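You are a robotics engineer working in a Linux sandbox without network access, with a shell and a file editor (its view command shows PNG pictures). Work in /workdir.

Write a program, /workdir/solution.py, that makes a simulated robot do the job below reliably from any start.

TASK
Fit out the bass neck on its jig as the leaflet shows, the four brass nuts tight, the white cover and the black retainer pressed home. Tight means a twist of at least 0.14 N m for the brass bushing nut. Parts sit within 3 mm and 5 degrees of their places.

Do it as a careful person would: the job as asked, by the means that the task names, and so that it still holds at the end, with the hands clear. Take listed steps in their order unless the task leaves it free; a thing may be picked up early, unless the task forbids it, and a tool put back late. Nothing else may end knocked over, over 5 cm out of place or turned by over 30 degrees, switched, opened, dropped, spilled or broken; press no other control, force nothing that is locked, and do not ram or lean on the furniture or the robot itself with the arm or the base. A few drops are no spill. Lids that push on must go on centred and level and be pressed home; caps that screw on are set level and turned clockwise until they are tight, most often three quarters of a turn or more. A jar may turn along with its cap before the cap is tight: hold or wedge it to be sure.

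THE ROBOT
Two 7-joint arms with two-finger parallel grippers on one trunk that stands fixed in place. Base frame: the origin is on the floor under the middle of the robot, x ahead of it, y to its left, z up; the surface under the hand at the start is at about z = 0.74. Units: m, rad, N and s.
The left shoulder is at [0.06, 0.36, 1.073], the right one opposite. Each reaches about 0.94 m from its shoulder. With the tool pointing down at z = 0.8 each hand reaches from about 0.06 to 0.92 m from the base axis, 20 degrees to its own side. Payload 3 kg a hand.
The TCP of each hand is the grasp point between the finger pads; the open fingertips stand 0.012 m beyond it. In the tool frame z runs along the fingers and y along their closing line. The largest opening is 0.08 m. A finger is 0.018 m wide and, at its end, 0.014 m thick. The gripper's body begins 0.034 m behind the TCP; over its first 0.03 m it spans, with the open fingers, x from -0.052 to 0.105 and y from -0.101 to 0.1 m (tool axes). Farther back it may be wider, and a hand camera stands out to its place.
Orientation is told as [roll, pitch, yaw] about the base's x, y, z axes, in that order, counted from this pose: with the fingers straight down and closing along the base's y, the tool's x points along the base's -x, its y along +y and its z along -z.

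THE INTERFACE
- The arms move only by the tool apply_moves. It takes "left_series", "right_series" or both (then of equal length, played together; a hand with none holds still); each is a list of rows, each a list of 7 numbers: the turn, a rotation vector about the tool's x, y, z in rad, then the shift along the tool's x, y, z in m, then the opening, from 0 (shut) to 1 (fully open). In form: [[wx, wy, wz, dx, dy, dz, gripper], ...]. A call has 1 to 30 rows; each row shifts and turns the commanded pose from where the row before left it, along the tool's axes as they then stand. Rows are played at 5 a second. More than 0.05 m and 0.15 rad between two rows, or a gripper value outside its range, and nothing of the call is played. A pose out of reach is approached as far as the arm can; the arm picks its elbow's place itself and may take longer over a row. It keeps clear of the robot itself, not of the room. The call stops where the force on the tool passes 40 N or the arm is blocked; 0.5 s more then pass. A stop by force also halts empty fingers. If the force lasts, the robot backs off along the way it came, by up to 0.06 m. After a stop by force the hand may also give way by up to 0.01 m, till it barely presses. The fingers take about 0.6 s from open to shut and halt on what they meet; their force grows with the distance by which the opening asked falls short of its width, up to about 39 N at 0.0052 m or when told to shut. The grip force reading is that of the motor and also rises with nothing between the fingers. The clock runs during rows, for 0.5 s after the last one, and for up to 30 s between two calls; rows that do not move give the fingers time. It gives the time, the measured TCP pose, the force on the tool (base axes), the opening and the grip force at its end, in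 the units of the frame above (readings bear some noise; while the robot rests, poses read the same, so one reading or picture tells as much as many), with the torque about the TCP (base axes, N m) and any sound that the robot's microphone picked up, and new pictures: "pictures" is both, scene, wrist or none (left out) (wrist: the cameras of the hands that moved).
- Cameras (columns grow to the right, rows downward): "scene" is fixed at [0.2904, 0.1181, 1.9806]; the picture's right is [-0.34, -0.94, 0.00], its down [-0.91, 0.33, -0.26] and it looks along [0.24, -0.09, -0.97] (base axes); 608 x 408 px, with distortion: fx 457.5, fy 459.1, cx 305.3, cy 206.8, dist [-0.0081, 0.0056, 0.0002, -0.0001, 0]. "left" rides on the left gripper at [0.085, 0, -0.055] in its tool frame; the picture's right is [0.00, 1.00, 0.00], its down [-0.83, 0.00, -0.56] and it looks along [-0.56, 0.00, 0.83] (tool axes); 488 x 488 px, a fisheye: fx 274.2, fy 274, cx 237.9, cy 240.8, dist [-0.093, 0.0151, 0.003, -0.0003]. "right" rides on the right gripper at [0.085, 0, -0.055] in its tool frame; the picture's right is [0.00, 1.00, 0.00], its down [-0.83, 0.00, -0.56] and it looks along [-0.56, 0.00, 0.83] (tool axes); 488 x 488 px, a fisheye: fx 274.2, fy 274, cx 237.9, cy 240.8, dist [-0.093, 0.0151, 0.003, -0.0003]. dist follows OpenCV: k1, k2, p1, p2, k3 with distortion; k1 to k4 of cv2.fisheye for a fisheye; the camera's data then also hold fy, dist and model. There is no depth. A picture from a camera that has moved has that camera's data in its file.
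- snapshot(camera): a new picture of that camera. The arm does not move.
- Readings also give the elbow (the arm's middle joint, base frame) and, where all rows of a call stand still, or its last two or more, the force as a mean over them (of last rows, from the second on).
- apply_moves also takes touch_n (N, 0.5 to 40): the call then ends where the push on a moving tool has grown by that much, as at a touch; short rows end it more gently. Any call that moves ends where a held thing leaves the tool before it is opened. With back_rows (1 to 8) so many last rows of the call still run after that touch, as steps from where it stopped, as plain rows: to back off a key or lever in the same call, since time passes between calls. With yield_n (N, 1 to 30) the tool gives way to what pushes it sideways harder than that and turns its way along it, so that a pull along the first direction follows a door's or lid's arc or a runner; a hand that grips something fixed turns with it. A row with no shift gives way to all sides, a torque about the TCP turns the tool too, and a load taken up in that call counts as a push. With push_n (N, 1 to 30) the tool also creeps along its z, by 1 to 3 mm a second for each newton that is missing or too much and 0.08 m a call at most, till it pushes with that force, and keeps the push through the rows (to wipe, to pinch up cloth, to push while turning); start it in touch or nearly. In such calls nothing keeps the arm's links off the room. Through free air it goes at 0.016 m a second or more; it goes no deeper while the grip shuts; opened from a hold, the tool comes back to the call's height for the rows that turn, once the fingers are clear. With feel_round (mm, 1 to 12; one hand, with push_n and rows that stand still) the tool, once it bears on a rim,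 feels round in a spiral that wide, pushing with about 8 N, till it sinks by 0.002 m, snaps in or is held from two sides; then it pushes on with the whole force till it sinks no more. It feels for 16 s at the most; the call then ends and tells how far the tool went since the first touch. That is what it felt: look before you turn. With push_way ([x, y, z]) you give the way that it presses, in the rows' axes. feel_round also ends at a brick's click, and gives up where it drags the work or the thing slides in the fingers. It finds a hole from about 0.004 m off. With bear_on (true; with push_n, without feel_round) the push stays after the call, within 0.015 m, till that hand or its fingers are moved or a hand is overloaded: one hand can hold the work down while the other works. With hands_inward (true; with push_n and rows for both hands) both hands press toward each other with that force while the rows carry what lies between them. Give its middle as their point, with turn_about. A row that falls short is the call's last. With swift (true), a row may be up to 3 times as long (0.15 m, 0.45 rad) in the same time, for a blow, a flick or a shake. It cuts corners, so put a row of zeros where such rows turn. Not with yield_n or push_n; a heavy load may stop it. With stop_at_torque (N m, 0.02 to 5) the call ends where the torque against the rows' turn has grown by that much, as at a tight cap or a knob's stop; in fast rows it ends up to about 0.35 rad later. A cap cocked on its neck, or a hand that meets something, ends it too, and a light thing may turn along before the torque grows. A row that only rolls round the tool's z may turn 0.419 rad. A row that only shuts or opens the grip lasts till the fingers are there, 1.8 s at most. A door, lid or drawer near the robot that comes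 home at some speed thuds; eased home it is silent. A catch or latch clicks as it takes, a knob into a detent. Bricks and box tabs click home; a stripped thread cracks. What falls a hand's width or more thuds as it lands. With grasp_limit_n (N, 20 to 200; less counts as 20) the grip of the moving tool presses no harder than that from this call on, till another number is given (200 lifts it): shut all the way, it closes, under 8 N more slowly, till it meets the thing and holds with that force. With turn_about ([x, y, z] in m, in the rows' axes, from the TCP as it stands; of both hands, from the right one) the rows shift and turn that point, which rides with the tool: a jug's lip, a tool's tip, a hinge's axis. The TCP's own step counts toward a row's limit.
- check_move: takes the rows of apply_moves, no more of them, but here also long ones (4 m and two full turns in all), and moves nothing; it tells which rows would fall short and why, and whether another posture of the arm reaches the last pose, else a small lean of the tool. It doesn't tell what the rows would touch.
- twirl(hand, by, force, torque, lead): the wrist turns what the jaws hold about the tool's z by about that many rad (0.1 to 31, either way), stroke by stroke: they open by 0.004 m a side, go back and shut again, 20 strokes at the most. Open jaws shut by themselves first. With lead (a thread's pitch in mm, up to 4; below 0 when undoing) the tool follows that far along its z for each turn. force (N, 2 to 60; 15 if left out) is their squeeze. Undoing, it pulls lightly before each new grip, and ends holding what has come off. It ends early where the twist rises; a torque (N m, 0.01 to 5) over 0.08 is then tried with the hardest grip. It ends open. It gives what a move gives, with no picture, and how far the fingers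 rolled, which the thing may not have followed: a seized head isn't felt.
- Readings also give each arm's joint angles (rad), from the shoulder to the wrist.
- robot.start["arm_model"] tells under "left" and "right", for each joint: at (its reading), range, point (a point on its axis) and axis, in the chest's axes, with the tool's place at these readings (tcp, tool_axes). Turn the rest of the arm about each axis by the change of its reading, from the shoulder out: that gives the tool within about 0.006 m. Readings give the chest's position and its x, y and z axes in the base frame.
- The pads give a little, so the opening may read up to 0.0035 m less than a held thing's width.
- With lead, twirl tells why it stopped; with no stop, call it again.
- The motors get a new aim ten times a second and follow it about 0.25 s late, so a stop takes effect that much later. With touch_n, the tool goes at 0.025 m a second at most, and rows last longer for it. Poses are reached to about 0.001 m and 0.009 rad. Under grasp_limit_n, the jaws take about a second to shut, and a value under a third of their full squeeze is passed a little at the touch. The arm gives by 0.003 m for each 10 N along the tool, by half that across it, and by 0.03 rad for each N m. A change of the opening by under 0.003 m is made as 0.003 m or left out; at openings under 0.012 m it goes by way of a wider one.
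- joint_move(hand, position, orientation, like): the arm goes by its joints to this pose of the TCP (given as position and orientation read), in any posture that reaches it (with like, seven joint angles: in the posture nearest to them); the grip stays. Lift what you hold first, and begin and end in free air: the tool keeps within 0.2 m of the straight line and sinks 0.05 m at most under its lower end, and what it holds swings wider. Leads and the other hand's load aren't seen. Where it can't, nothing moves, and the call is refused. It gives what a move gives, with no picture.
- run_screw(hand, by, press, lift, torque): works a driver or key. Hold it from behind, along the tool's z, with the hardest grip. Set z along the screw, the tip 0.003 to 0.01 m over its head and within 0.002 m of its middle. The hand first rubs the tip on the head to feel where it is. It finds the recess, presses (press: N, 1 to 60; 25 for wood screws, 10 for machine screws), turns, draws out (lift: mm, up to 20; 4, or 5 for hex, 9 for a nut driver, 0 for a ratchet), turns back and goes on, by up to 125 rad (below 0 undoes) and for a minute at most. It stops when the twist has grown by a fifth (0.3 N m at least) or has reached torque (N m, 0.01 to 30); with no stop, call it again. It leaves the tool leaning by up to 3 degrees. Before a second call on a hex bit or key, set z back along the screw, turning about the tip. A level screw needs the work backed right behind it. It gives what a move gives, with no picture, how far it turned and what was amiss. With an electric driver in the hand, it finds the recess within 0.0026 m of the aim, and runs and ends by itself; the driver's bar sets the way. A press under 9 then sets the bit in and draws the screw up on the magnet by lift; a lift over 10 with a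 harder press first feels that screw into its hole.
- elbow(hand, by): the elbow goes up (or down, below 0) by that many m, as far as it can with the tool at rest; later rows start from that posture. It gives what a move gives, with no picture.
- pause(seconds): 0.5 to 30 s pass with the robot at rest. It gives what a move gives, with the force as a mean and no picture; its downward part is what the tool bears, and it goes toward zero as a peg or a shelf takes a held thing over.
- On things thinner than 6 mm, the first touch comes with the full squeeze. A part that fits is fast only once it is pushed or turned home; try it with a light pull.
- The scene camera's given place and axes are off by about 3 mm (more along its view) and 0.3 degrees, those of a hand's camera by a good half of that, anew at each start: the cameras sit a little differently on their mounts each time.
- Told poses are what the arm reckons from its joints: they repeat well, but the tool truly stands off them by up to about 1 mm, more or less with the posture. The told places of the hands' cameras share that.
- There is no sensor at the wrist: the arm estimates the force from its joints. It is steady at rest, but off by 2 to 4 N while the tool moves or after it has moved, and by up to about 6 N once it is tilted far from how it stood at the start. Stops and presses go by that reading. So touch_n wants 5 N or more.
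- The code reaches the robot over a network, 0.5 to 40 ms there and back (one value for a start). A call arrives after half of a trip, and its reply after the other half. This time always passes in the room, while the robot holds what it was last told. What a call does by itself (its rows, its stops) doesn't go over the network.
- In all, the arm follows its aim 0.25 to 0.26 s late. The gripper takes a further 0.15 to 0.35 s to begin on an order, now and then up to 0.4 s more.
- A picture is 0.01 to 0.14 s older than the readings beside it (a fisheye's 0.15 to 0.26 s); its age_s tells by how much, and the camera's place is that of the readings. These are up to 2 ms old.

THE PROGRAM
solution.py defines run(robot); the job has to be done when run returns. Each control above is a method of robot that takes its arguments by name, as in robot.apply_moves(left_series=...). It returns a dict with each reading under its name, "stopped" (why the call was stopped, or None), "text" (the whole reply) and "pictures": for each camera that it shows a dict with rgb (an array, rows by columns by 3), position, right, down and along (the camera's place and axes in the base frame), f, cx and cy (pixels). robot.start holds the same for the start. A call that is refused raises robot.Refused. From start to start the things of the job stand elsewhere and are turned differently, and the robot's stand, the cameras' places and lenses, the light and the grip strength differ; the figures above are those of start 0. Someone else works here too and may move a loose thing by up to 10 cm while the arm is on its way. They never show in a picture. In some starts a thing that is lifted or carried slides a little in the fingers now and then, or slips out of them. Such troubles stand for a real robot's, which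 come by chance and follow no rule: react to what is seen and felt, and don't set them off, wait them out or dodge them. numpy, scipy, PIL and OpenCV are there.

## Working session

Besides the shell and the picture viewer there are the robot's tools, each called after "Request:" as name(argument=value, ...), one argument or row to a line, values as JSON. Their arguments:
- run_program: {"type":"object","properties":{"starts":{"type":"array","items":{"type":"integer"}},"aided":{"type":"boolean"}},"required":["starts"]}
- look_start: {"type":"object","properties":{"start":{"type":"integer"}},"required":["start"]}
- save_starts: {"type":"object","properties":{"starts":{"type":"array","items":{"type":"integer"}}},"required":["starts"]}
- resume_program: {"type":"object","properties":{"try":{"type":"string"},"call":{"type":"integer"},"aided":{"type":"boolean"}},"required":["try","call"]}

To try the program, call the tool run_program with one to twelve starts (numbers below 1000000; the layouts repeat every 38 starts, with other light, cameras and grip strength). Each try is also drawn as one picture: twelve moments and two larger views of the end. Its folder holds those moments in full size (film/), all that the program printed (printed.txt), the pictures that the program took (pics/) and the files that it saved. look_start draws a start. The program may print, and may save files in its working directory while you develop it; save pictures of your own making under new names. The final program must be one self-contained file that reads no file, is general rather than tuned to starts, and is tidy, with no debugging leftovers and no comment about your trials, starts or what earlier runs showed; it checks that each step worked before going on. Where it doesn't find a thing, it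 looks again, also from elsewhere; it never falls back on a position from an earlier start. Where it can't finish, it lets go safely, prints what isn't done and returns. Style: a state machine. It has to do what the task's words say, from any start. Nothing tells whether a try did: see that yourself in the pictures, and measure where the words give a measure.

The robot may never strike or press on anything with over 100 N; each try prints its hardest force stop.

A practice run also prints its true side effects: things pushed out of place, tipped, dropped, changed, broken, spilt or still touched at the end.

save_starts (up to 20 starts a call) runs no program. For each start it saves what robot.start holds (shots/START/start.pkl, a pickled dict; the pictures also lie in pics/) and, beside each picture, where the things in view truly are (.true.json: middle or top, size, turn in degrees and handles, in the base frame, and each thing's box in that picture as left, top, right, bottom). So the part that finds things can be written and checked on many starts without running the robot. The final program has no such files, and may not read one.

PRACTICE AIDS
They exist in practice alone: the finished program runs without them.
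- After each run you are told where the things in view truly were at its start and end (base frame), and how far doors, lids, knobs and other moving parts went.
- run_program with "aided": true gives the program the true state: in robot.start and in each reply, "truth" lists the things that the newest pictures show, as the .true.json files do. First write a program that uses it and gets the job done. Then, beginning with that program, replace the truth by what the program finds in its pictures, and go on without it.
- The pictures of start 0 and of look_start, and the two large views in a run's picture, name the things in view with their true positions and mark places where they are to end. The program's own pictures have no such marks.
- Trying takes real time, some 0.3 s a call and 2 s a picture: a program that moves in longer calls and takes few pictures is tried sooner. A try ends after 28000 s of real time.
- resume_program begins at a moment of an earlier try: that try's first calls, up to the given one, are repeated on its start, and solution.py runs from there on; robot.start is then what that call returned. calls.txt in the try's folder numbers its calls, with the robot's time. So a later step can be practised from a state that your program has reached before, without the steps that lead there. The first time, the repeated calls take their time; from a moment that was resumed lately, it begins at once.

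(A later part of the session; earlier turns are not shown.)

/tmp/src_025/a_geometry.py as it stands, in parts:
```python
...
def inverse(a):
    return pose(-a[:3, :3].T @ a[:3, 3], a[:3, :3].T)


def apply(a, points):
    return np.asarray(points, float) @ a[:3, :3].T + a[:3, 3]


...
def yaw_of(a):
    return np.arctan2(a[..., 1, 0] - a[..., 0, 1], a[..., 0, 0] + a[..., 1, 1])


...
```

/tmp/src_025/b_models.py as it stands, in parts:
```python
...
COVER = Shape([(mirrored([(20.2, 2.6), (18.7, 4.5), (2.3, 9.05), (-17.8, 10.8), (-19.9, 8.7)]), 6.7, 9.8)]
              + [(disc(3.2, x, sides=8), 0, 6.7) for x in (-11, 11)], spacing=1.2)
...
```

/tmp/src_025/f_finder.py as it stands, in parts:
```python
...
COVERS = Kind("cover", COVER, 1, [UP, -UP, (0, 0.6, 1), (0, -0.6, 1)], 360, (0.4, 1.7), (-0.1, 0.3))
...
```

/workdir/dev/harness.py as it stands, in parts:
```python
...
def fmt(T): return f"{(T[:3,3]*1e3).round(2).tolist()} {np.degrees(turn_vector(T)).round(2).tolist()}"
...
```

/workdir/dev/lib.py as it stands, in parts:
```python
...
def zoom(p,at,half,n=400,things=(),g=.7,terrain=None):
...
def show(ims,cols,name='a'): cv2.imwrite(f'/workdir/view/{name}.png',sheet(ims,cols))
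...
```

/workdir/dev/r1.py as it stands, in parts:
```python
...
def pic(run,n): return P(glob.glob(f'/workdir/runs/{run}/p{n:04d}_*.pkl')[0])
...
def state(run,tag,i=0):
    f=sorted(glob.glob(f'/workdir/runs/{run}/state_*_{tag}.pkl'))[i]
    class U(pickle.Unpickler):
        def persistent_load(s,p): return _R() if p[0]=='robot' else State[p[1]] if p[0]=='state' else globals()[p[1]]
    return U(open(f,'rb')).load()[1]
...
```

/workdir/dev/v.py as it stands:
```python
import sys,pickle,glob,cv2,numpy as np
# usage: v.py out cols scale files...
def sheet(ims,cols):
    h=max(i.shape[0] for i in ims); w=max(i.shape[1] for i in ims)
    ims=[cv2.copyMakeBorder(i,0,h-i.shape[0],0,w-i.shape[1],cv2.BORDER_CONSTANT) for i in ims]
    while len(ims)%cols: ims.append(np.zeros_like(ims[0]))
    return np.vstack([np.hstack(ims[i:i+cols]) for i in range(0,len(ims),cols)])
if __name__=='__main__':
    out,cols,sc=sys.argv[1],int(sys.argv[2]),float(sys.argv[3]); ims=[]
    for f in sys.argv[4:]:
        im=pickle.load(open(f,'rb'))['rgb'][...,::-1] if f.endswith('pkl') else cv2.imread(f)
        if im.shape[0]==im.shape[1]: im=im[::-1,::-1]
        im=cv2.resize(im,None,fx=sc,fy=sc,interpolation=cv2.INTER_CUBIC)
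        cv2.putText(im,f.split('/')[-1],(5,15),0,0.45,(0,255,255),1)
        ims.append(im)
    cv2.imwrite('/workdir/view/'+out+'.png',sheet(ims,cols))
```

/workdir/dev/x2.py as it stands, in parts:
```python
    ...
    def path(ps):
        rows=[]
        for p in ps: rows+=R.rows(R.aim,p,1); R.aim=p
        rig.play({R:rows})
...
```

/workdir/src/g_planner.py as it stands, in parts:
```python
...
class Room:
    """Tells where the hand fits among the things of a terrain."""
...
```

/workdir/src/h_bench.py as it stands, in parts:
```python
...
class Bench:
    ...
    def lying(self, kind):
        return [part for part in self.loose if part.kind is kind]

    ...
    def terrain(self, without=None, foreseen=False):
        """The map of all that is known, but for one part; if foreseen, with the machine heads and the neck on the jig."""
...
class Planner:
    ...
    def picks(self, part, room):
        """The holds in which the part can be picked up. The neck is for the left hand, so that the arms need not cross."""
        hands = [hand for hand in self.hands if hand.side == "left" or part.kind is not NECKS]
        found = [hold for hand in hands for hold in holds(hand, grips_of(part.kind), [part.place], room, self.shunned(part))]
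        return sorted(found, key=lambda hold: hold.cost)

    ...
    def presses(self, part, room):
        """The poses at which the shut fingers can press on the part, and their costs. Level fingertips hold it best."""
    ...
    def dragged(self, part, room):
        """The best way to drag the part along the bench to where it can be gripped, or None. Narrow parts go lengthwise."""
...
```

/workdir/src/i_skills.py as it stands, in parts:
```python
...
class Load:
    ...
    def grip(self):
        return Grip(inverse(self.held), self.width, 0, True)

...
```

```bash
cd /workdir && cat src/b_models.py && grep -h "grasp w.*want 0.048" runs/*/*/trace.txt 2>/dev/null | head -20; ls; ls runs 2>/dev/null | tail -5
```

```text
# ---------------------------------------------------------------- the kit

TABLE = 0.740
PLATE_TOP = TABLE + 35.5 * MM
POCKET_FLOOR = TABLE + 30 * MM
HEAD_TOP = TABLE + 58.7 * MM
BOARD_TOP = TABLE + 8 * MM
POSTS = [(32.5, 24), (32.5, -24), (-32.5, 24), (-32.5, -24)]

# Jig and neck: the origin lies between the four posts, on the top face; x points to the headstock's tip.
PLATE = Shape([(box(115, 90), -5.5, 0)], [(box(28.6, 25.6, x, y), -5.5, 0) for x, y in POSTS], cell=0.3, spacing=3)
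PLATE_RIBS = Shape([(box(115, 90), -18, -5.5)] + [(box(115, width, 0, y), -5.5, 0) for y, width in ((0, 22), (41, 8), (-41, 8))]
                   + [(box(length, 90, x), -5.5, 0) for x, length in ((0, 36), (52.2, 10.6), (-52.2, 10.6))], cell=2, spacing=50)
HEADSTOCK = mirrored([(76, 0.1), (78.4, 4.5), (80, 11), (80, 19.4), (77.3, 27.7), (71.3, 35.5), (63.7, 40), (53, 42.2),
                      (-50, 42.5), (-57.6, 42.1), (-65.2, 40), (-72.8, 36.2), (-80.3, 31.5), (-87.9, 25.8),
                      (-94, 22.1), (-101.6, 20.8), (-106.9, 20.6)])
SLOT_X, SLOT_FLOOR, COVER_X = -115.1, 6.9, -76.9
HEAD = Shape([(HEADSTOCK, -14, 0), (box(4.7, 40.4, SLOT_X + 5.3), 0, 10.7),
              (mirrored([(-107.5, 20.2), (-200, 21.9)]), 2, SLOT_FLOOR), (mirrored([(SLOT_X - 3, 20.3), (-200, 21.9)]), 2, 10.7)],
             [(disc(14.8, x, y), -14, 0) for x, y in POSTS] + [(disc(5.7, sides=12), -8, 0), (disc(7.4, COVER_X, sides=12), -0.5, 0)]
             + [(disc(3.7, COVER_X + x, sides=8), -8, 0) for x in (-11.1, 11.1)], cell=0.3, spacing=2)
NECK = Shape([(HEADSTOCK, -14, 0), (mirrored([(-107.5, 20.2), (-150, 21)]), -14, 10.7),
              (mirrored([(-150, 21), (-667, 30.5)]), -14, 12)], cell=1, spacing=6)
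JIG_BASE = Shape([(box(700, 120, -272.5), -35.5, -18)], cell=2, spacing=50)
CRADLE = Shape([(box(32, 86, -590), -18, 30)], cell=2, spacing=50)

# The parts board: the origin lies in the middle of its top face. The leaflet's lies at the right end of its foot.
BOARD = Shape([(box(219.7, 169.6), -8, 0), (box(30, 30, -70, 52), 0, 11.5), (box(36, 11, 0, 52), 0, 8)]
              + [(box(4.5, 24, x, 52), 0, 5) for x in (65.5, 75.5)] + [(box(9, 29, x, -55), 0, 8) for x in (-78, -26, 26, 78)],
              cell=0.5, spacing=4)
LEAFLET = Shape([(box(440, 200 - 0.4 * z, -215, 100 + 0.2 * z), 0, z + 10) for z in range(0, 290, 10)], cell=10, spacing=500)

# Loose parts: the origin lies on the main axis, at the bottom.
MACHINE_HEAD = Shape([(box(20, 22), 0, 1.2), (box(23.6, 26), 1.2, 14.1), (disc(13.7), 14.1, 36), (disc(8.9), 36, 53.4),
                      (box(22, 4.2, 22.5), 9.6, 11.6), (mirrored([(57.8, 10.4), (52, 13.8), (46.1, 14.3), (33.5, 5.1)]), 10, 11.6)],
                     creases=False)
WASHER = Shape([(disc(22.6, sides=36), 0, 1.5)], [(disc(14.7), 0, 1.5)])
NUT = Shape([(disc(19 / math.cos(math.pi / 6), sides=6), 0, 8)], [(disc(14), 0, 8)], spacing=1.2)
BONE = Shape([(box(40, 5), 0, 11.2)], spacing=1.2)
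COVER = Shape([(mirrored([(20.2, 2.6), (18.7, 4.5), (2.3, 9.05), (-17.8, 10.8), (-19.9, 8.7)]), 6.7, 9.8)]
              + [(disc(3.2, x, sides=8), 0, 6.7) for x in (-11, 11)], spacing=1.2)
RETAINER = Shape([(disc(4.9, sides=16), 0, 8.6), (disc(9), 8.6, 14.6), (disc(18.8, sides=32), 14.6, 19.5)], spacing=1.2)
__pycache__
dev
pics
runs
shots
solution.py
src
src_019
start0
view
027_start27
027_start30
027_start32
027_start36
027_start5
```

```bash
cd /workdir && cat src/d_hand.py; cat dev/tt.sh dev/r1.py dev/q10.py
```

```text
# ---------------------------------------------------------------- the robot

class Trouble(Exception):
    """A step did not work out."""


class Rig:
    """The robot with its two hands and its newest readings."""

    def __init__(self, robot):
        self.robot, self.reading = robot, robot.start
        self.left, self.right = Hand(self, "left"), Hand(self, "right")
        self.hands = (self.right, self.left)

    def other(self, hand):
        return self.left if hand is self.right else self.right

    def play(self, series, pictures="none", **options):
        """Plays each hand's rows; tells whether they ran to their end."""
        length = max(len(rows) for rows in series.values())
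        for first in range(0, length, 30):
            last = min(first + 30, length)
            parts = {hand.side + "_series": (rows + [[0.0] * 6 + rows[-1][6:]] * length)[first:last]
                     for hand, rows in series.items()}
            self.reading = self.robot.apply_moves(pictures=pictures if last == length else "none", **parts, **options)
            if self.reading["stopped"] or "out of reach" in self.reading["text"]:
                for hand in series:
                    hand.aim = hand.pose
                return False
        return True

    def go(self, targets, speed=0.24, rest=0, **options):
        """Moves the hands to their targets together; tells whether they got there without a stop."""
        count = max(hand.rows_needed(hand.aim, target, speed) for hand, target in targets.items())
        series = {hand: hand.rows(hand.aim, target, count) + [hand.row()] * rest for hand, target in targets.items()}
        return self.play(series, **options) and all([hand.arrive(target) for hand, target in targets.items()])


class Hand:
    """One arm with its gripper and camera.

    aim is the pose that its motors are taken to aim at. mount is how its camera truly sits, bias how far the tool's
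    reading is off from what the camera's place tells, and offset brings that place into accord with the other hand's.
    """

    def __init__(self, rig, side):
        self.rig, self.side, self.sign = rig, side, 1 if side == "left" else -1
        self.shoulder = np.array([0.06, 0.36 * self.sign, 1.073])
        self.parking = pose([0.38, 0.55 * self.sign, 1.05], pointing())
        self.mount, self.bias, self.offset, self.tint = np.eye(4), np.zeros(6), np.zeros(3), None
        self.aim, self.opening, self.easy_posture = self.pose, self.width, list(self.read("joint angles"))

    def read(self, name):
        return self.rig.reading[f"{self.side}_{name}"]

    @property
    def pose(self):
        axes = Rotation.from_euler("xyz", self.read("orientation")).as_matrix() @ FINGERS_DOWN
        return nudged(pose(self.read("position"), axes), self.bias)

    @property
    def width(self):
        return self.read("width")

    @property
    def last_joint(self):
        return self.read("joint angles")[6]

    @property
    def extent(self):
        """How far out from its shoulder the tool stands."""
        return np.linalg.norm((self.pose[:3, 3] - self.shoulder)[:2])

    @property
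    def is_parked(self):
        return gap(self.aim, self.parking)[0] < 20 * MM

    @property
    def is_wound_up(self):
        """Whether the upper arm has turned far from its usual posture, for which the camera was set right."""
        return abs(self.read("joint angles")[2]) > 1.4

    def bearing(self, tools):
        return np.arctan2(tools[..., 1, 3] - self.shoulder[1], tools[..., 0, 3] - self.shoulder[0])

    def wrist(self, tools):
        """How far the last joint stands from the middle of its range at these poses."""
        return wrap(yaw_of(tools[..., :3, :3] @ FINGERS_DOWN) - self.bearing(tools) + self.sign * math.pi / 4)

    def spare_reach(self, tools):
        """How much farther the arm could both stretch and fold at these poses."""
        way = tools[..., :3, 2]
        arm = tools[..., :3, 3] - 0.21 * way - self.shoulder
        span = np.hypot((arm * way).sum(-1), np.linalg.norm(np.cross(arm, way), axis=-1) - 0.088)
        return np.minimum(0.719 - span, np.linalg.norm(arm[..., :2], axis=-1) - 0.29)

    def strain(self, tools):
        """How awkward these poses are for the arm; infinite where it cannot take them."""
        lean, bearing, spare = np.arccos(np.clip(-tools[..., 2, 2], -1, 1)), self.bearing(tools), self.spare_reach(tools)
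        sideways = tools[..., 1, 2] * np.cos(bearing) - tools[..., 0, 2] * np.sin(bearing)
        wrist = np.abs(self.wrist(tools)) + 0.8 * np.abs(sideways)
        cost = 1.5 * lean + 0.05 * wrist + np.maximum(wrist - 2, 0) + np.maximum(1 - spare / (30 * MM), 0)
        return np.where((lean < 1.1) & (wrist < 2.65) & (spare > 6 * MM), cost, np.inf)

    def drawn_in(self, tool, by):
        """The pose, moved level toward the shoulder."""
        return shifted(tool, by * unit((self.shoulder - tool[:3, 3]) * [1, 1, 0]))

    def swing(self, start, end):
        """The turn from one pose to the other: about the vertical, the way that the wrist allows, and the rest."""
        yaw = self.wrist(end) - self.wrist(start) + self.bearing(end) - self.bearing(start)
        return yaw, turn_vector(start[:3, :3].T @ turn(-UP * yaw) @ end[:3, :3])

    def rows_needed(self, start, end, speed):
        yaw, rest = self.swing(start, end)
        return max(1, math.ceil(gap(start, end)[0] * 5 / speed), math.ceil((abs(yaw) + np.linalg.norm(rest)) / 0.145))

    def between(self, start, end, count):
        """The poses that cut the way from start to end into so many steps."""
        yaw, rest = self.swing(start, end)
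        return [pose(start[:3, 3] + share * (end - start)[:3, 3], turn(UP * yaw * share) @ start[:3, :3] @ turn(rest * share))
                for share in np.linspace(0, 1, count + 1)]

    def row(self, roll=0.0, ahead=0.0):
        return [0.0, 0.0, float(roll), 0.0, 0.0, float(ahead), float(np.clip(self.opening / 0.08, 0, 1))]

    def rows(self, start, end, count):
        steps = [inverse(a) @ b for a, b in itertools.pairwise(self.between(start, end, count))]
        return [turn_vector(step).tolist() + step[:3, 3].tolist() + self.row()[6:] for step in steps]

    def arrive(self, target):
        """Takes in where the tool has come to rest; tells whether that is at the target."""
        far, turned = gap(self.pose, target)
        near = far < 8 * MM and turned < 0.08
        self.aim = nudged(target, 0.4 * step_between(target, self.pose)) if near else self.pose
        return near

    def go(self, target, speed=0.24, **options):
        return self.rig.go({self: target}, speed, **options)

    def follow(self, stations, speed=0.24, rest=0, **options):
        """Moves through several poses in one go, with a short halt at each corner."""
        rows = []
        for start, end in itertools.pairwise([self.aim] + stations):
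            rows += [self.row()] * bool(rows) + self.rows(start, end, self.rows_needed(start, end, speed))
        return self.rig.play({self: rows + [self.row()] * rest}, **options) and self.arrive(stations[-1])

    def land(self, target, tolerance):
        """Comes to the target, anew if need be, till the tool stands within the tolerance sideways."""
        arrived = self.go(target, 0.08, rest=1)
        for _ in range(5):
            miss = step_between(target, self.pose)
            if not arrived or np.linalg.norm(miss[:2]) < tolerance and np.linalg.norm(miss[3:]) < 0.012:
                break
            arrived = self.follow([shifted(target, np.array([1.5, 1.5, 3]) * MM), target], rest=1)
        return arrived

    def ease_to(self, target, force=7, speed=0.025):
        """Moves gently till the tool is at the target or bears on something; tells how far short it is held up."""
        way = unit((target - self.pose)[:3, 3])
        for _ in range(3):
            before = self.pose
            free = self.go(target, speed, touch_n=force)
            short, gone = (target - self.pose)[:3, 3] @ way, gap(self.pose, before)[0]
            if short < 0.6 * MM or not free and min(short, gone) < 2.5 * MM:
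                break
        return 0.0 if free else short

    def push_down(self, force, rows, **options):
        """Plays the rows while pressing straight down with that force."""
        self.rig.play({self: rows}, push_n=force, push_way=(-self.pose[2, :3]).tolist(), **options)
        self.aim = self.pose

    def roll(self, angle, step, ahead=0.0, **options):
        """Turns the last joint (clockwise seen from the wrist) in rows of that step; tells whether nothing stopped it."""
        count = max(1, math.ceil(abs(angle) / step))
        done = self.rig.play({self: [self.row(angle / count, ahead / count)] * count}, **options)
        self.aim = self.pose
        return done

    def unwind(self):
        """Takes the arm by its joints to the parking place, in a posture like the one it began with."""
        with contextlib.suppress(self.rig.robot.Refused):
            self.rig.reading = self.rig.robot.joint_move(hand=self.side, position=self.parking[:3, 3].tolist(),
                                                         orientation=[0.0, 0.0, 0.0], like=self.easy_posture)
        self.aim = self.pose

    def set_opening(self, width, **options):
        self.opening = width
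        return self.rig.play({self: [self.row()]}, **options)

    def look(self):
        """A picture of the hand's camera, whose told place also shows how far the tool's reading is off."""
        self.rig.play({self: [self.row()]}, pictures="wrist")
        shot = self.rig.reading["pictures"][self.side]
        self.tint = table_tint(shot["rgb"]) if self.tint is None else self.tint
        picture = Picture(shot, self.width, self.mount, self.offset, self.tint)
        change = step_between(self.pose, picture.tool)
        self.bias, self.aim = self.bias + change, nudged(self.aim, change)
        return picture


def camera_on(spot, distance, yaw=0.0, pitch=0.0):
    """The tool's pose at which its camera looks straight at the spot."""
    axes = pointing(yaw, pitch)
    return pose(spot - axes @ (CAMERA_SEAT[:3, 3] + distance * CAMERA_SEAT[:3, 2]), axes)
#!/bin/bash
# tt.sh run first last [exclude-regex] : compact trace
awk -v a=$2 -v b=$3 '{ if (match($0,/^\[[0-9]+/)) n=substr($0,2,RLENGTH-1)+0; if (n>=a && n<=b) print }' /workdir/runs/$1/trace.txt | grep -vE "${4:-XXXX}" | sed -E 's/np.float64\(([^)]*)\)/\1/g; s/([0-9]\.[0-9]{2})[0-9]{5,}/\1/g; s/\.0([],])/\1/g; s/, / /g; s/machine head/MH/g; s/ t=[0-9]+//; s/brass nut/nut/g; s/stopped in row [0-9]+ \([a-z]+ hand\): //; s/  +/ /g' | cut -c1-${5:-170}
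from lib import *
import re
def trace(run): return open(f'/workdir/runs/{run}/trace.txt').read().split('\n')
def pic(run,n): return P(glob.glob(f'/workdir/runs/{run}/p{n:04d}_*.pkl')[0])
def calls(run,pat): return [int(l[1:].split()[0]) for l in trace(run) if re.search(pat,l) and l.startswith('[')]
class _R: pass
def state(run,tag,i=0):
    f=sorted(glob.glob(f'/workdir/runs/{run}/state_*_{tag}.pkl'))[i]
    class U(pickle.Unpickler):
        def persistent_load(s,p): return _R() if p[0]=='robot' else State[p[1]] if p[0]=='state' else globals()[p[1]]
    return U(open(f,'rb')).load()[1]
def mmdeg(s): return f"{(s[:3]*1e3).round(2).tolist()} {np.degrees(s[3:]).round(2).tolist()}"
def rel(a,b):
    T=inverse(a)@b; return mmdeg(np.r_[T[:3,3],turn_vector(T)])
from r1 import *
run='027_start30'
b=state(run,'RETAINER').fitter.bench; part=b.lying(RETAINERS)[0]; print(fmt(part.place))
T=pose([.469,-.174,.740])
fs=sorted(glob.glob(f'/workdir/runs/{run}/p00*.pkl'))
ns=[int(os.path.basename(f)[1:5]) for f in fs]; ex=[n for n in ns if 43<n<=47]; print(ex)
ims=[]
for n in ex+[318]:
    p=pic(run,n); ims+=[zoom(p,part.middle,.022,300),zoom(p,part.middle,.022,300,[(RETAINER,part.place)])]
    print(n,[ (round(x.support,2),x.count) for x in (fit(RETAINER,part.place,[p],slack(.2,.2),(1.5,)),fit(RETAINER,T,[p],slack(1,.1),(3,2,1.5)))])
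for n in (324,369):
    p=pic(run,n); ims.append(zoom(p,apply(p.tool,[0,0,.014]),.022,300))
show(ims,4)
```

```bash
cd /workdir && for r in runs/027_*; do grep -A0 -h "want 0.048" $r/trace.txt | head -3; done; grep -h "MOVE neck" runs/027_*/trace.txt; dev/tt.sh 027_start27 0 2000 | grep -iE "cover" | head -40
```

```text
[200 t=432]  grasp w 0.0479 want 0.048 miss [-0.52, 0.0, -0.77]
[169 t=351]  grasp w 0.0475 want 0.048 miss [-0.77, 0.0, 0.15]
[121 t=254]  grasp w 0.0476 want 0.048 miss [0.78, 0.0, -0.16]
[136 t=289]  grasp w 0.0477 want 0.048 miss [0.44, 0.0, -0.29]
[124 t=270]  grasp w 0.0477 want 0.048 miss [0.13, 0.0, -0.22]
[134 t=284]  grasp w 0.0479 want 0.048 miss [-0.17, 0.0, 0.36]
--
[193 t=368]  grasp w 0.0479 want 0.048 miss [0.33, 0.0, 0.23]
[143 t=295]  grasp w 0.0475 want 0.048 miss [-0.85, 0.0, -0.28]
[150 t=326]  grasp w 0.0478 want 0.048 miss [-0.13, 0.0, 0.06]
[192 t=411] MOVE neck [473.0, 329.0, 753.0] seat left>left cost 0.9 lean 0,0 w48 p0.0
[161 t=330] MOVE neck [545.0, 229.0, 752.0] seat left>left cost 0.9 lean 0,0 w48 p0.0
[113 t=236] MOVE neck [533.0, 231.0, 753.0] seat left>left cost 0.9 lean 0,0 w48 p0.0
[128 t=269] MOVE neck [345.0, 470.0, 753.0] seat left>left cost 1.2 lean 5,5 w48 p0.0
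[116 t=251] MOVE neck [361.0, 310.0, 753.0] seat left>left cost 1.5 lean 0,0 w48 p0.0
[126 t=264] MOVE neck [518.0, 334.0, 752.0] seat left>left cost 0.9 lean 0,0 w48 p0.0
[185 t=349] MOVE neck [518.0, 335.0, 754.0] seat left>left cost 0.9 lean 0,0 w48 p0.0
[134 t=268] MOVE neck [399.0, 240.0, 753.0] seat left>left cost 0.9 lean 0,0 w48 p0.0
[142 t=307] MOVE neck [386.0, 313.0, 754.0] seat left>left cost 0.9 lean 0,0 w48 p0.0
[41] examine cover [616.94 -95.76 743.14] [-28.93 1.13 -117.1] -> ['[617.44 -95.54 744.07] [-26.47 0.74 -117.23]']
[372] STATE COVER real 1043
[372] MOVE cover [619 -95 749] seat right>right cost 0.9 lean 15,10 w22 p0.2
[374] sure cover [-0.28 0.04 0.14] [-0.91 2.14 0.12] s=0.70 n=142
COVER: the fingers did not shut on the cover as they should
[379] STATE RECOVER real 1056
[390] examine cover [618.53 -107.12 743.41] [-31.69 4.66 -125.23] -> ['[618.36 -107.14 744.17] [-32.06 5.41 -124.93]']
[397] STATE COVER real 1104
COVER: no grip serves for the part as it lies
[398] STATE RECOVER real 1128
[409] examine cover [618.36 -107.14 744.17] [-32.06 5.41 -124.93] -> ['[618.43 -106.73 743.97] [-30.44 6.82 -125.86]']
[416] STATE COVER real 1176
COVER: no grip serves for the part as it lies
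[417] STATE RECOVER real 1200
[428] examine cover [618.43 -106.73 743.97] [-30.44 6.82 -125.86] -> ['[618.11 -106.68 744.06] [-32.93 8.16 -125.15]']
[435] STATE COVER real 1243
COVER: no grip serves for the part as it lies
[436] STATE RECOVER real 1269
[447] examine cover [618.11 -106.68 744.06] [-32.93 8.16 -125.15] -> ['[618.17 -106.68 743.77] [-31.44 8.36 -125.83]']
[454] STATE COVER real 1313
[460] search_near [ 0.62 -0.106 0.748] missing {'cover': 1}
[466] search_near [ 0.615 -0.207 0.776] missing {'cover': 1}
[476] examine cover [493.01 184.58 803.98] [-9.03 -33.35 25.58] -> []
[476] search_near [0.615 0.023 0.776] missing {'cover': 1}
[482] search_near [ 0.385 -0.207 0.776] missing {'cover': 1}
[492] examine cover [560.42 156.68 802.92] [-19.85 6.36 67.87] -> []
[492] search_near [0.385 0.023 0.776] missing {'cover': 1}
[498] seen_in cover 3/3 False s=0.34 n=376 tones [0.13 0.27 -0.41] off [0 -0.1 3.3] 
[503] examine cover [515.89 427.34 824.72] [133.99 -96.4 13.4] -> []
[507] examine cover [512.91 438.96 810.71] [-0 -0 9.46] -> []
[507] search_near [0.615 0.253 0.776] missing {'cover': 1}
[513] search_near [0.385 0.253 0.776] missing {'cover': 1}
[523] examine cover [511.58 633.58 811.44] [-6.53 43.64 -157.55] -> []
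[527] examine cover [521.19 387.21 811.8] [7.44 59.55 -158.75] -> []
[531] examine cover [515.81 531.52 811.24] [-41.94 4.22 6.56] -> []
[531] search_near [0.615 0.473 0.776] missing {'cover': 1}
[541] examine cover [506.17 347.06 811.46] [30.96 0.44 1.58] -> []
[541] search_near [0.385 0.473 0.776] missing {'cover': 1}
[551] examine cover [518.29 548.31 824.2] [-9.18 167.08 58.3] -> []
[555] examine cover [523.88 794.73 811.44] [-1.92 -46.84 169.1] -> []
```

```bash
cd /workdir && ls runs/027_start27 | grep state; cat dev/lib.py | head -60; dev/tt.sh 027_start27 372 400; dev/tt.sh 027_start27 556 2000 | head -50
```

```text
state_0053_CLEAR.key
state_0053_CLEAR.pkl
state_0054_MACHINE_HEADS.key
state_0054_MACHINE_HEADS.pkl
state_0128_NECK.key
state_0128_NECK.pkl
state_0159_WASHERS.key
state_0159_WASHERS.pkl
state_0227_NUTS.key
state_0227_NUTS.pkl
state_0242_NUTS.key
state_0242_NUTS.pkl
state_0243_NUTS.key
state_0243_NUTS.pkl
state_0261_NUTS.key
state_0261_NUTS.pkl
state_0262_NUTS.key
state_0262_NUTS.pkl
state_0281_NUTS.key
state_0281_NUTS.pkl
state_0282_NUTS.key
state_0282_NUTS.pkl
state_0301_NUTS.key
state_0301_NUTS.pkl
state_0302_NUTS.key
state_0302_NUTS.pkl
state_0309_BONE_NUT.key
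state_0309_BONE_NUT.pkl
state_0349_RETAINER.key
state_0349_RETAINER.pkl
state_0372_COVER.key
state_0372_COVER.pkl
state_0379_RECOVER.key
state_0379_RECOVER.pkl
state_0397_COVER.key
state_0397_COVER.pkl
state_0398_RECOVER.key
state_0398_RECOVER.pkl
state_0416_COVER.key
state_0416_COVER.pkl
state_0417_RECOVER.key
state_0417_RECOVER.pkl
state_0435_COVER.key
state_0435_COVER.pkl
state_0436_RECOVER.key
state_0436_RECOVER.pkl
state_0454_COVER.key
state_0454_COVER.pkl
state_0570_RECOVER.key
state_0570_RECOVER.pkl
state_0588_COVER.key
state_0588_COVER.pkl
state_0589_RECOVER.key
state_0589_RECOVER.pkl
state_0607_COVER.key
state_0607_COVER.pkl
state_0629_INSPECT.key
state_0629_INSPECT.pkl
state_0636_DONE.key
state_0636_DONE.pkl
"""loads the src parts into one namespace for offline work"""
import sys,glob,pickle,os
sys.path.insert(0,'/workdir/dev')
for _f in sorted(glob.glob('/workdir/src/*.py')): exec(compile(open(_f).read(),_f,'exec'))
from v import sheet
def ori2R(o): return Rotation.from_euler('xyz',o).as_matrix()@FINGERS_DOWN
def P(f,mount=None):
    import re
    d=pickle.load(open(f,'rb'))
    if 'told' in d:
        p=Picture.__new__(Picture); p.__dict__.update(d); p.rgb=p.rgb.astype(np.float32)
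        p.tool=p.told@inverse(CAMERA_SEAT)
        if mount is not None: p.place=p.told@mount
    else:
        p=Picture(d,0.08,np.eye(4) if mount is None else mount,np.zeros(3),None); p.truth=d.get('truth')
    p.name=f
    return p
def PP(g,mount=None): return [P(f,mount) for f in sorted(glob.glob('/workdir/runs/'+g))]
def gam(im,g=0.6): return (255*(np.clip(im,0,255)/255.)**g).astype(np.uint8)
def zoom(p,at,half,n=400,things=(),g=.7,terrain=None):
    at=np.array(at,float); a=at-p.eye; d=np.linalg.norm(a); a/=d
    r=-p.place[:3,0]; r=unit(r-a*(r@a)); dn=np.cross(a,r)
    t=(np.arange(n)+.5)/n*2-1; X,Y=np.meshgrid(t*half,t*half)
    im=gam(p.sample(p.project(at+X[...,None]*r+Y[...,None]*dn),how=cv2.INTER_CUBIC)[...,::-1],g).copy()
    for S,T in things:
        idx,_,_=visible_edges(S,T,p,terrain); Q=apply(T,S.points[idx])-p.eye; Q=Q/(Q@a)[:,None]*d
        for q in Q: cv2.circle(im,(int((q@r/half+1)/2*n),int((q@dn/half+1)/2*n)),1,(0,0,255),-1)
    return im
def ortho(p,T,half,res=0.00025,grid=0.01,g=0.7):
    hx,hy=(half,half) if np.isscalar(half) else half
    a=np.arange(-hx,hx,res)+res/2; b=np.arange(hy,-hy,-res)-res/2; A,B=np.meshgrid(a,b)
    im=gam(p.sample(p.project(apply(T,np.stack([A,B,0*A],-1))),how=cv2.INTER_CUBIC)[...,::-1],g).copy()
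    if grid:
        for x in np.arange(-int(hx/grid),int(hx/grid)+1)*grid:
            for y in np.arange(-int(hy/grid),int(hy/grid)+1)*grid:
                cv2.circle(im,(int(round((x+hx)/res-.5)),int(round((hy-y)/res-.5))),3 if abs(x)+abs(y)<1e-9 else 1,(0,255,255),-1)
    return im
def show(ims,cols,name='a'): cv2.imwrite(f'/workdir/view/{name}.png',sheet(ims,cols))
def fmt(T): return f"{(T[:3,3]*1e3).round(2).tolist()} {np.degrees(turn_vector(T)).round(2).tolist()}"
def fitpar(make,par,Ts,views,free,dof=slack(3,3,0,3),reaches=(3,2,1.5,1.5),terrain=None):
    """shape parameters + one pose per group of views"""
    par=dict(par); Ts=list(Ts); use=np.nonzero(dof>0)[0]
    for reach in reaches:
        S=make(par); D=[]
        for k in free:
            p2=dict(par); p2[k]+=1e-4; D.append((make(p2).points-S.points)/1e-4)
        A=[];b=[];w=[]
        for gi,(T,vs) in enumerate(zip(Ts,views)):
            for v in vs:
                idx,px,n=visible_edges(S,T,v,terrain)
                if not len(idx): continue
                off,cl=nearest_edges(v,px,n,reach); pts=apply(T,S.points[idx])
                pull=np.stack([((v.project(pts+1e-5*a)-px)*n).sum(1)/1e-5 for a in np.eye(3)],1)
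                J=np.zeros((len(idx),len(free)+len(use)*len(Ts)))
                for j,d in enumerate(D): J[:,j]=((d[idx]@T[:3,:3].T)*pull).sum(1)
                J[:,len(free)+gi*len(use):][:,:len(use)]=np.c_[pull,np.cross(pts-T[:3,3],pull)][:,use]*dof[use]
                A.append(J);b.append(off);w.append(cl)
        A,b,w=map(np.concatenate,(A,b,w)); x=np.zeros(A.shape[1])
        for wd in (reach,.5*reach,.3*reach,.3*reach,.3*reach):
            W=w/(1+((b-A@x)/wd)**2); x=np.linalg.solve(A.T@(W[:,None]*A)+np.eye(len(x))*2,A.T@(W*b))
[372] STATE COVER real 1043
[372] MOVE cover [619 -95 749] seat right>right cost 0.9 lean 15,10 w22 p0.2
[374] sure cover [-0.28 0.04 0.14] [-0.91 2.14 0.12] s=0.70 n=142
[378] grasp w 0.0279 want 0.0216 miss None
COVER: the fingers did not shut on the cover as they should
[379] STATE RECOVER real 1056
[386] found in 1s [('cove' [620 -107 748] 0.67 26)]
[390] examine cover [618.53 -107.12 743.41] [-31.69 4.66 -125.23] -> ['[618.36 -107.14 744.17] [-32.06 5.41 -124.93]']
[390] search_near [ 0.619 -0.095 0.749] missing {}
[396] anchor [-0.08 -0.69 0.34] [-0.03 -0.01 -0.01] s=0.58 n=2439
[396] TRUTH [([621 -107 749] -125 27)]
[397] STATE COVER real 1104
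COVER: no grip serves for the part as it lies
[398] STATE RECOVER real 1128
[559] examine cover [516.23 662.88 812.25] [41.95 -2.69 6.14] -> []
[559] search_near [0.615 0.693 0.776] missing {'cover': 1}
[565] found in 13s [('cove' [507 802 815] 0.54 40)]
[569] examine cover [507.34 799 811.25] [0.29 -61.23 -166.67] -> []
[569] found in 14s []
[569] search_near [0.385 0.693 0.776] missing {'cover': 1}
COVER: a cover is nowhere to be seen
[570] STATE RECOVER real 2100
[577] found in 9s [('cove' [620 -107 748] 0.6 23)]
[581] examine cover [618.62 -107.33 743.67] [-28.86 2.05 -124.69] -> ['[618.29 -107 744.57] [-33.27 7.57 -124.86]']
[581] search_near [ 0.62 -0.106 0.748] missing {}
[587] anchor [-0.19 -0.44 0.14] [0.2 -0.27 -0.09] s=0.59 n=2373
[587] TRUTH [([621 -107 749] -125 27)]
[588] STATE COVER real 2173
COVER: no grip serves for the part as it lies
[589] STATE RECOVER real 2192
[600] examine cover [618.29 -107 744.57] [-33.27 7.57 -124.86] -> ['[618.75 -107.39 742.51] [-24.03 2.27 -125.43]']
[600] found in 0s []
[600] search_near [ 0.62 -0.107 0.749] missing {}
[606] anchor [0.09 -0.07 -0.21] [-0.12 0.09 0.05] s=0.63 n=2319
[606] TRUTH [([621 -107 749] -125 27)]
[607] STATE COVER real 2228
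[607] MOVE cover [620 -107 747] seat left>left cost 1.7 lean 12,10 w22 p0.2
[609] sure cover [-0.46 -0.67 0.61] [-2.34 1.01 0.18] s=0.76 n=108
[614] grasp w 0.0202 want 0.0216 miss [-0.98 0 0.63]
[617] inhand [-0.7 -0.6 -0.4] [0.1 -0.7 2] s=0.70/0.70 n=66 0.0202
[617] drift [-0.3 -0.57 -0.02] s=0.78 n=226
[619] insert True off [0.1 -0.11 -0.69] [-0.15 0.19 -0.02]
[622] seen_in cover 1/1 True s=0.88 n=108 tones [0.84 0.09 0.02] off [0 -0.1 2] TRUE [0.516 0.248 0.799] -90.0 0
[626] push 22 {} went [-0.2 0.2 -1.3] z 815.0 F [-6 -2.5 21.9] ['heard: snap']
[628] seen_in cover 1/1 True s=0.91 n=126 tones [0.77 0.09 0.02] off [-0.1 0.3 0.6] TRUE [0.516 0.248 0.798] -90.0 0
[629] STATE INSPECT real 2280
[635] anchor [0.16 0.38 0] [0.07 -0.03 -0.01] s=0.56 n=2419
[635] seen_in nut 3/3 True s=0.79 n=337 tones [0.04 0.82 0.06] off [-0.4 -0.7 5.8] TRUE [0.539 0.14 0.81] 119.0 0
[635] seen_in nut 3/3 True s=0.81 n=330 tones [-0.06 0.81 0.03] off [-0.7 -0.7 5.7] TRUE [0.491 0.14 0.81] 120.0 0
[635] seen_in nut 3/3 True s=0.72 n=369 tones [-0.02 0.8 0.1] off [-0.7 -0.7 5.8] TRUE [0.539 0.205 0.81] -120.0 0
[635] seen_in nut 3/3 True s=0.79 n=346 tones [0.08 0.83 0.14] off [-0.5 -0.7 5.7] TRUE [0.491 0.205 0.81] -44.0 0
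[635] seen_in bone nut 3/3 True s=0.86 n=301 tones [0.76 0.2 0.04] off [0.6 -0.4 -0.2] TRUE [0.517 0.286 0.811] 90.0 0
[635] seen_in retainer 3/3 True s=0.70 n=177 tones [-0.4 0.05 -0.01] off [-0 0.1 -0.6] TRUE [0.516 0.172 0.8] -68.0 0
[635] seen_in cover 3/3 True s=0.75 n=390 tones [1.04 0.08 0.02] off [0.2 0 0.8] TRUE [0.516 0.248 0.798] -90.0 0
[636] STATE DONE real 2299
The neck is fitted out.
```

```bash
cd /workdir/dev && cat > q11.py <<'E'
from r1 import *
run='027_start27'
for i in (0,1):
    job=state(run,'COVER',i); b=job.fitter.bench; part=b.lying(COVERS)[0]
    print(fmt(part.place), 'up in part', part.place[2,:3].round(2), 'in board', (apply(inverse(b.board),part.middle)*1e3).round(), np.degrees(yaw_of(inverse(b.board)@part.place)))
    pl=job.planner; room=Room(b.terrain(part)); picks=pl.picks(part,room); print(len(picks),[(round(h.cost,1),h.grip.width) for h in picks[:3]])
    t,c=pl.presses(part,room); print('presses',len(t)); print('drag',pl.dragged(part,room))
fs=sorted(glob.glob(f'/workdir/runs/{run}/p0*.pkl')); ns=[int(os.path.basename(f)[1:5]) for f in fs]
ims=[]
for n in [n for n in ns if 372<n<=391]:
    p=pic(run,n); ims+=[zoom(p,part.middle,.05,300,[(COVER,part.place)])]
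show(ims,3)
E
python3 q11.py
```

```text
[617.44, -95.54, 744.07] [-26.47, 0.74, -117.23] up in part [ 0.32 -0.2   0.93] in board [41. 90.  1.] -28.9597808416288
48 [(np.float64(0.6), 0.0216), (np.float64(0.6), 0.0216), (np.float64(0.6), 0.0216)]
presses 523
drag Drag(cost=np.float64(0.7043837650582618), part=<lib.Part object at 0x7f86542ac2d0>, hand=<lib.Hand object at 0x7f86542ac410>, tool=array([[-0.25881905, -0.96592583,  0.        ,  0.61897902],
       [-0.96592583,  0.25881905,  0.        , -0.09477619],
       [ 0.        ,  0.        , -1.        ,  0.77206583],
       [ 0.        ,  0.        ,  0.        ,  1.        ]]), shift=array([0.00803415, 0.01383663, 0.        ]))
[618.36, -107.14, 744.17] [-32.06, 5.41, -124.93] up in part [ 0.36 -0.26  0.9 ] in board [53. 92.  1.] -37.641351503677534
0 []
presses 526
drag None
```

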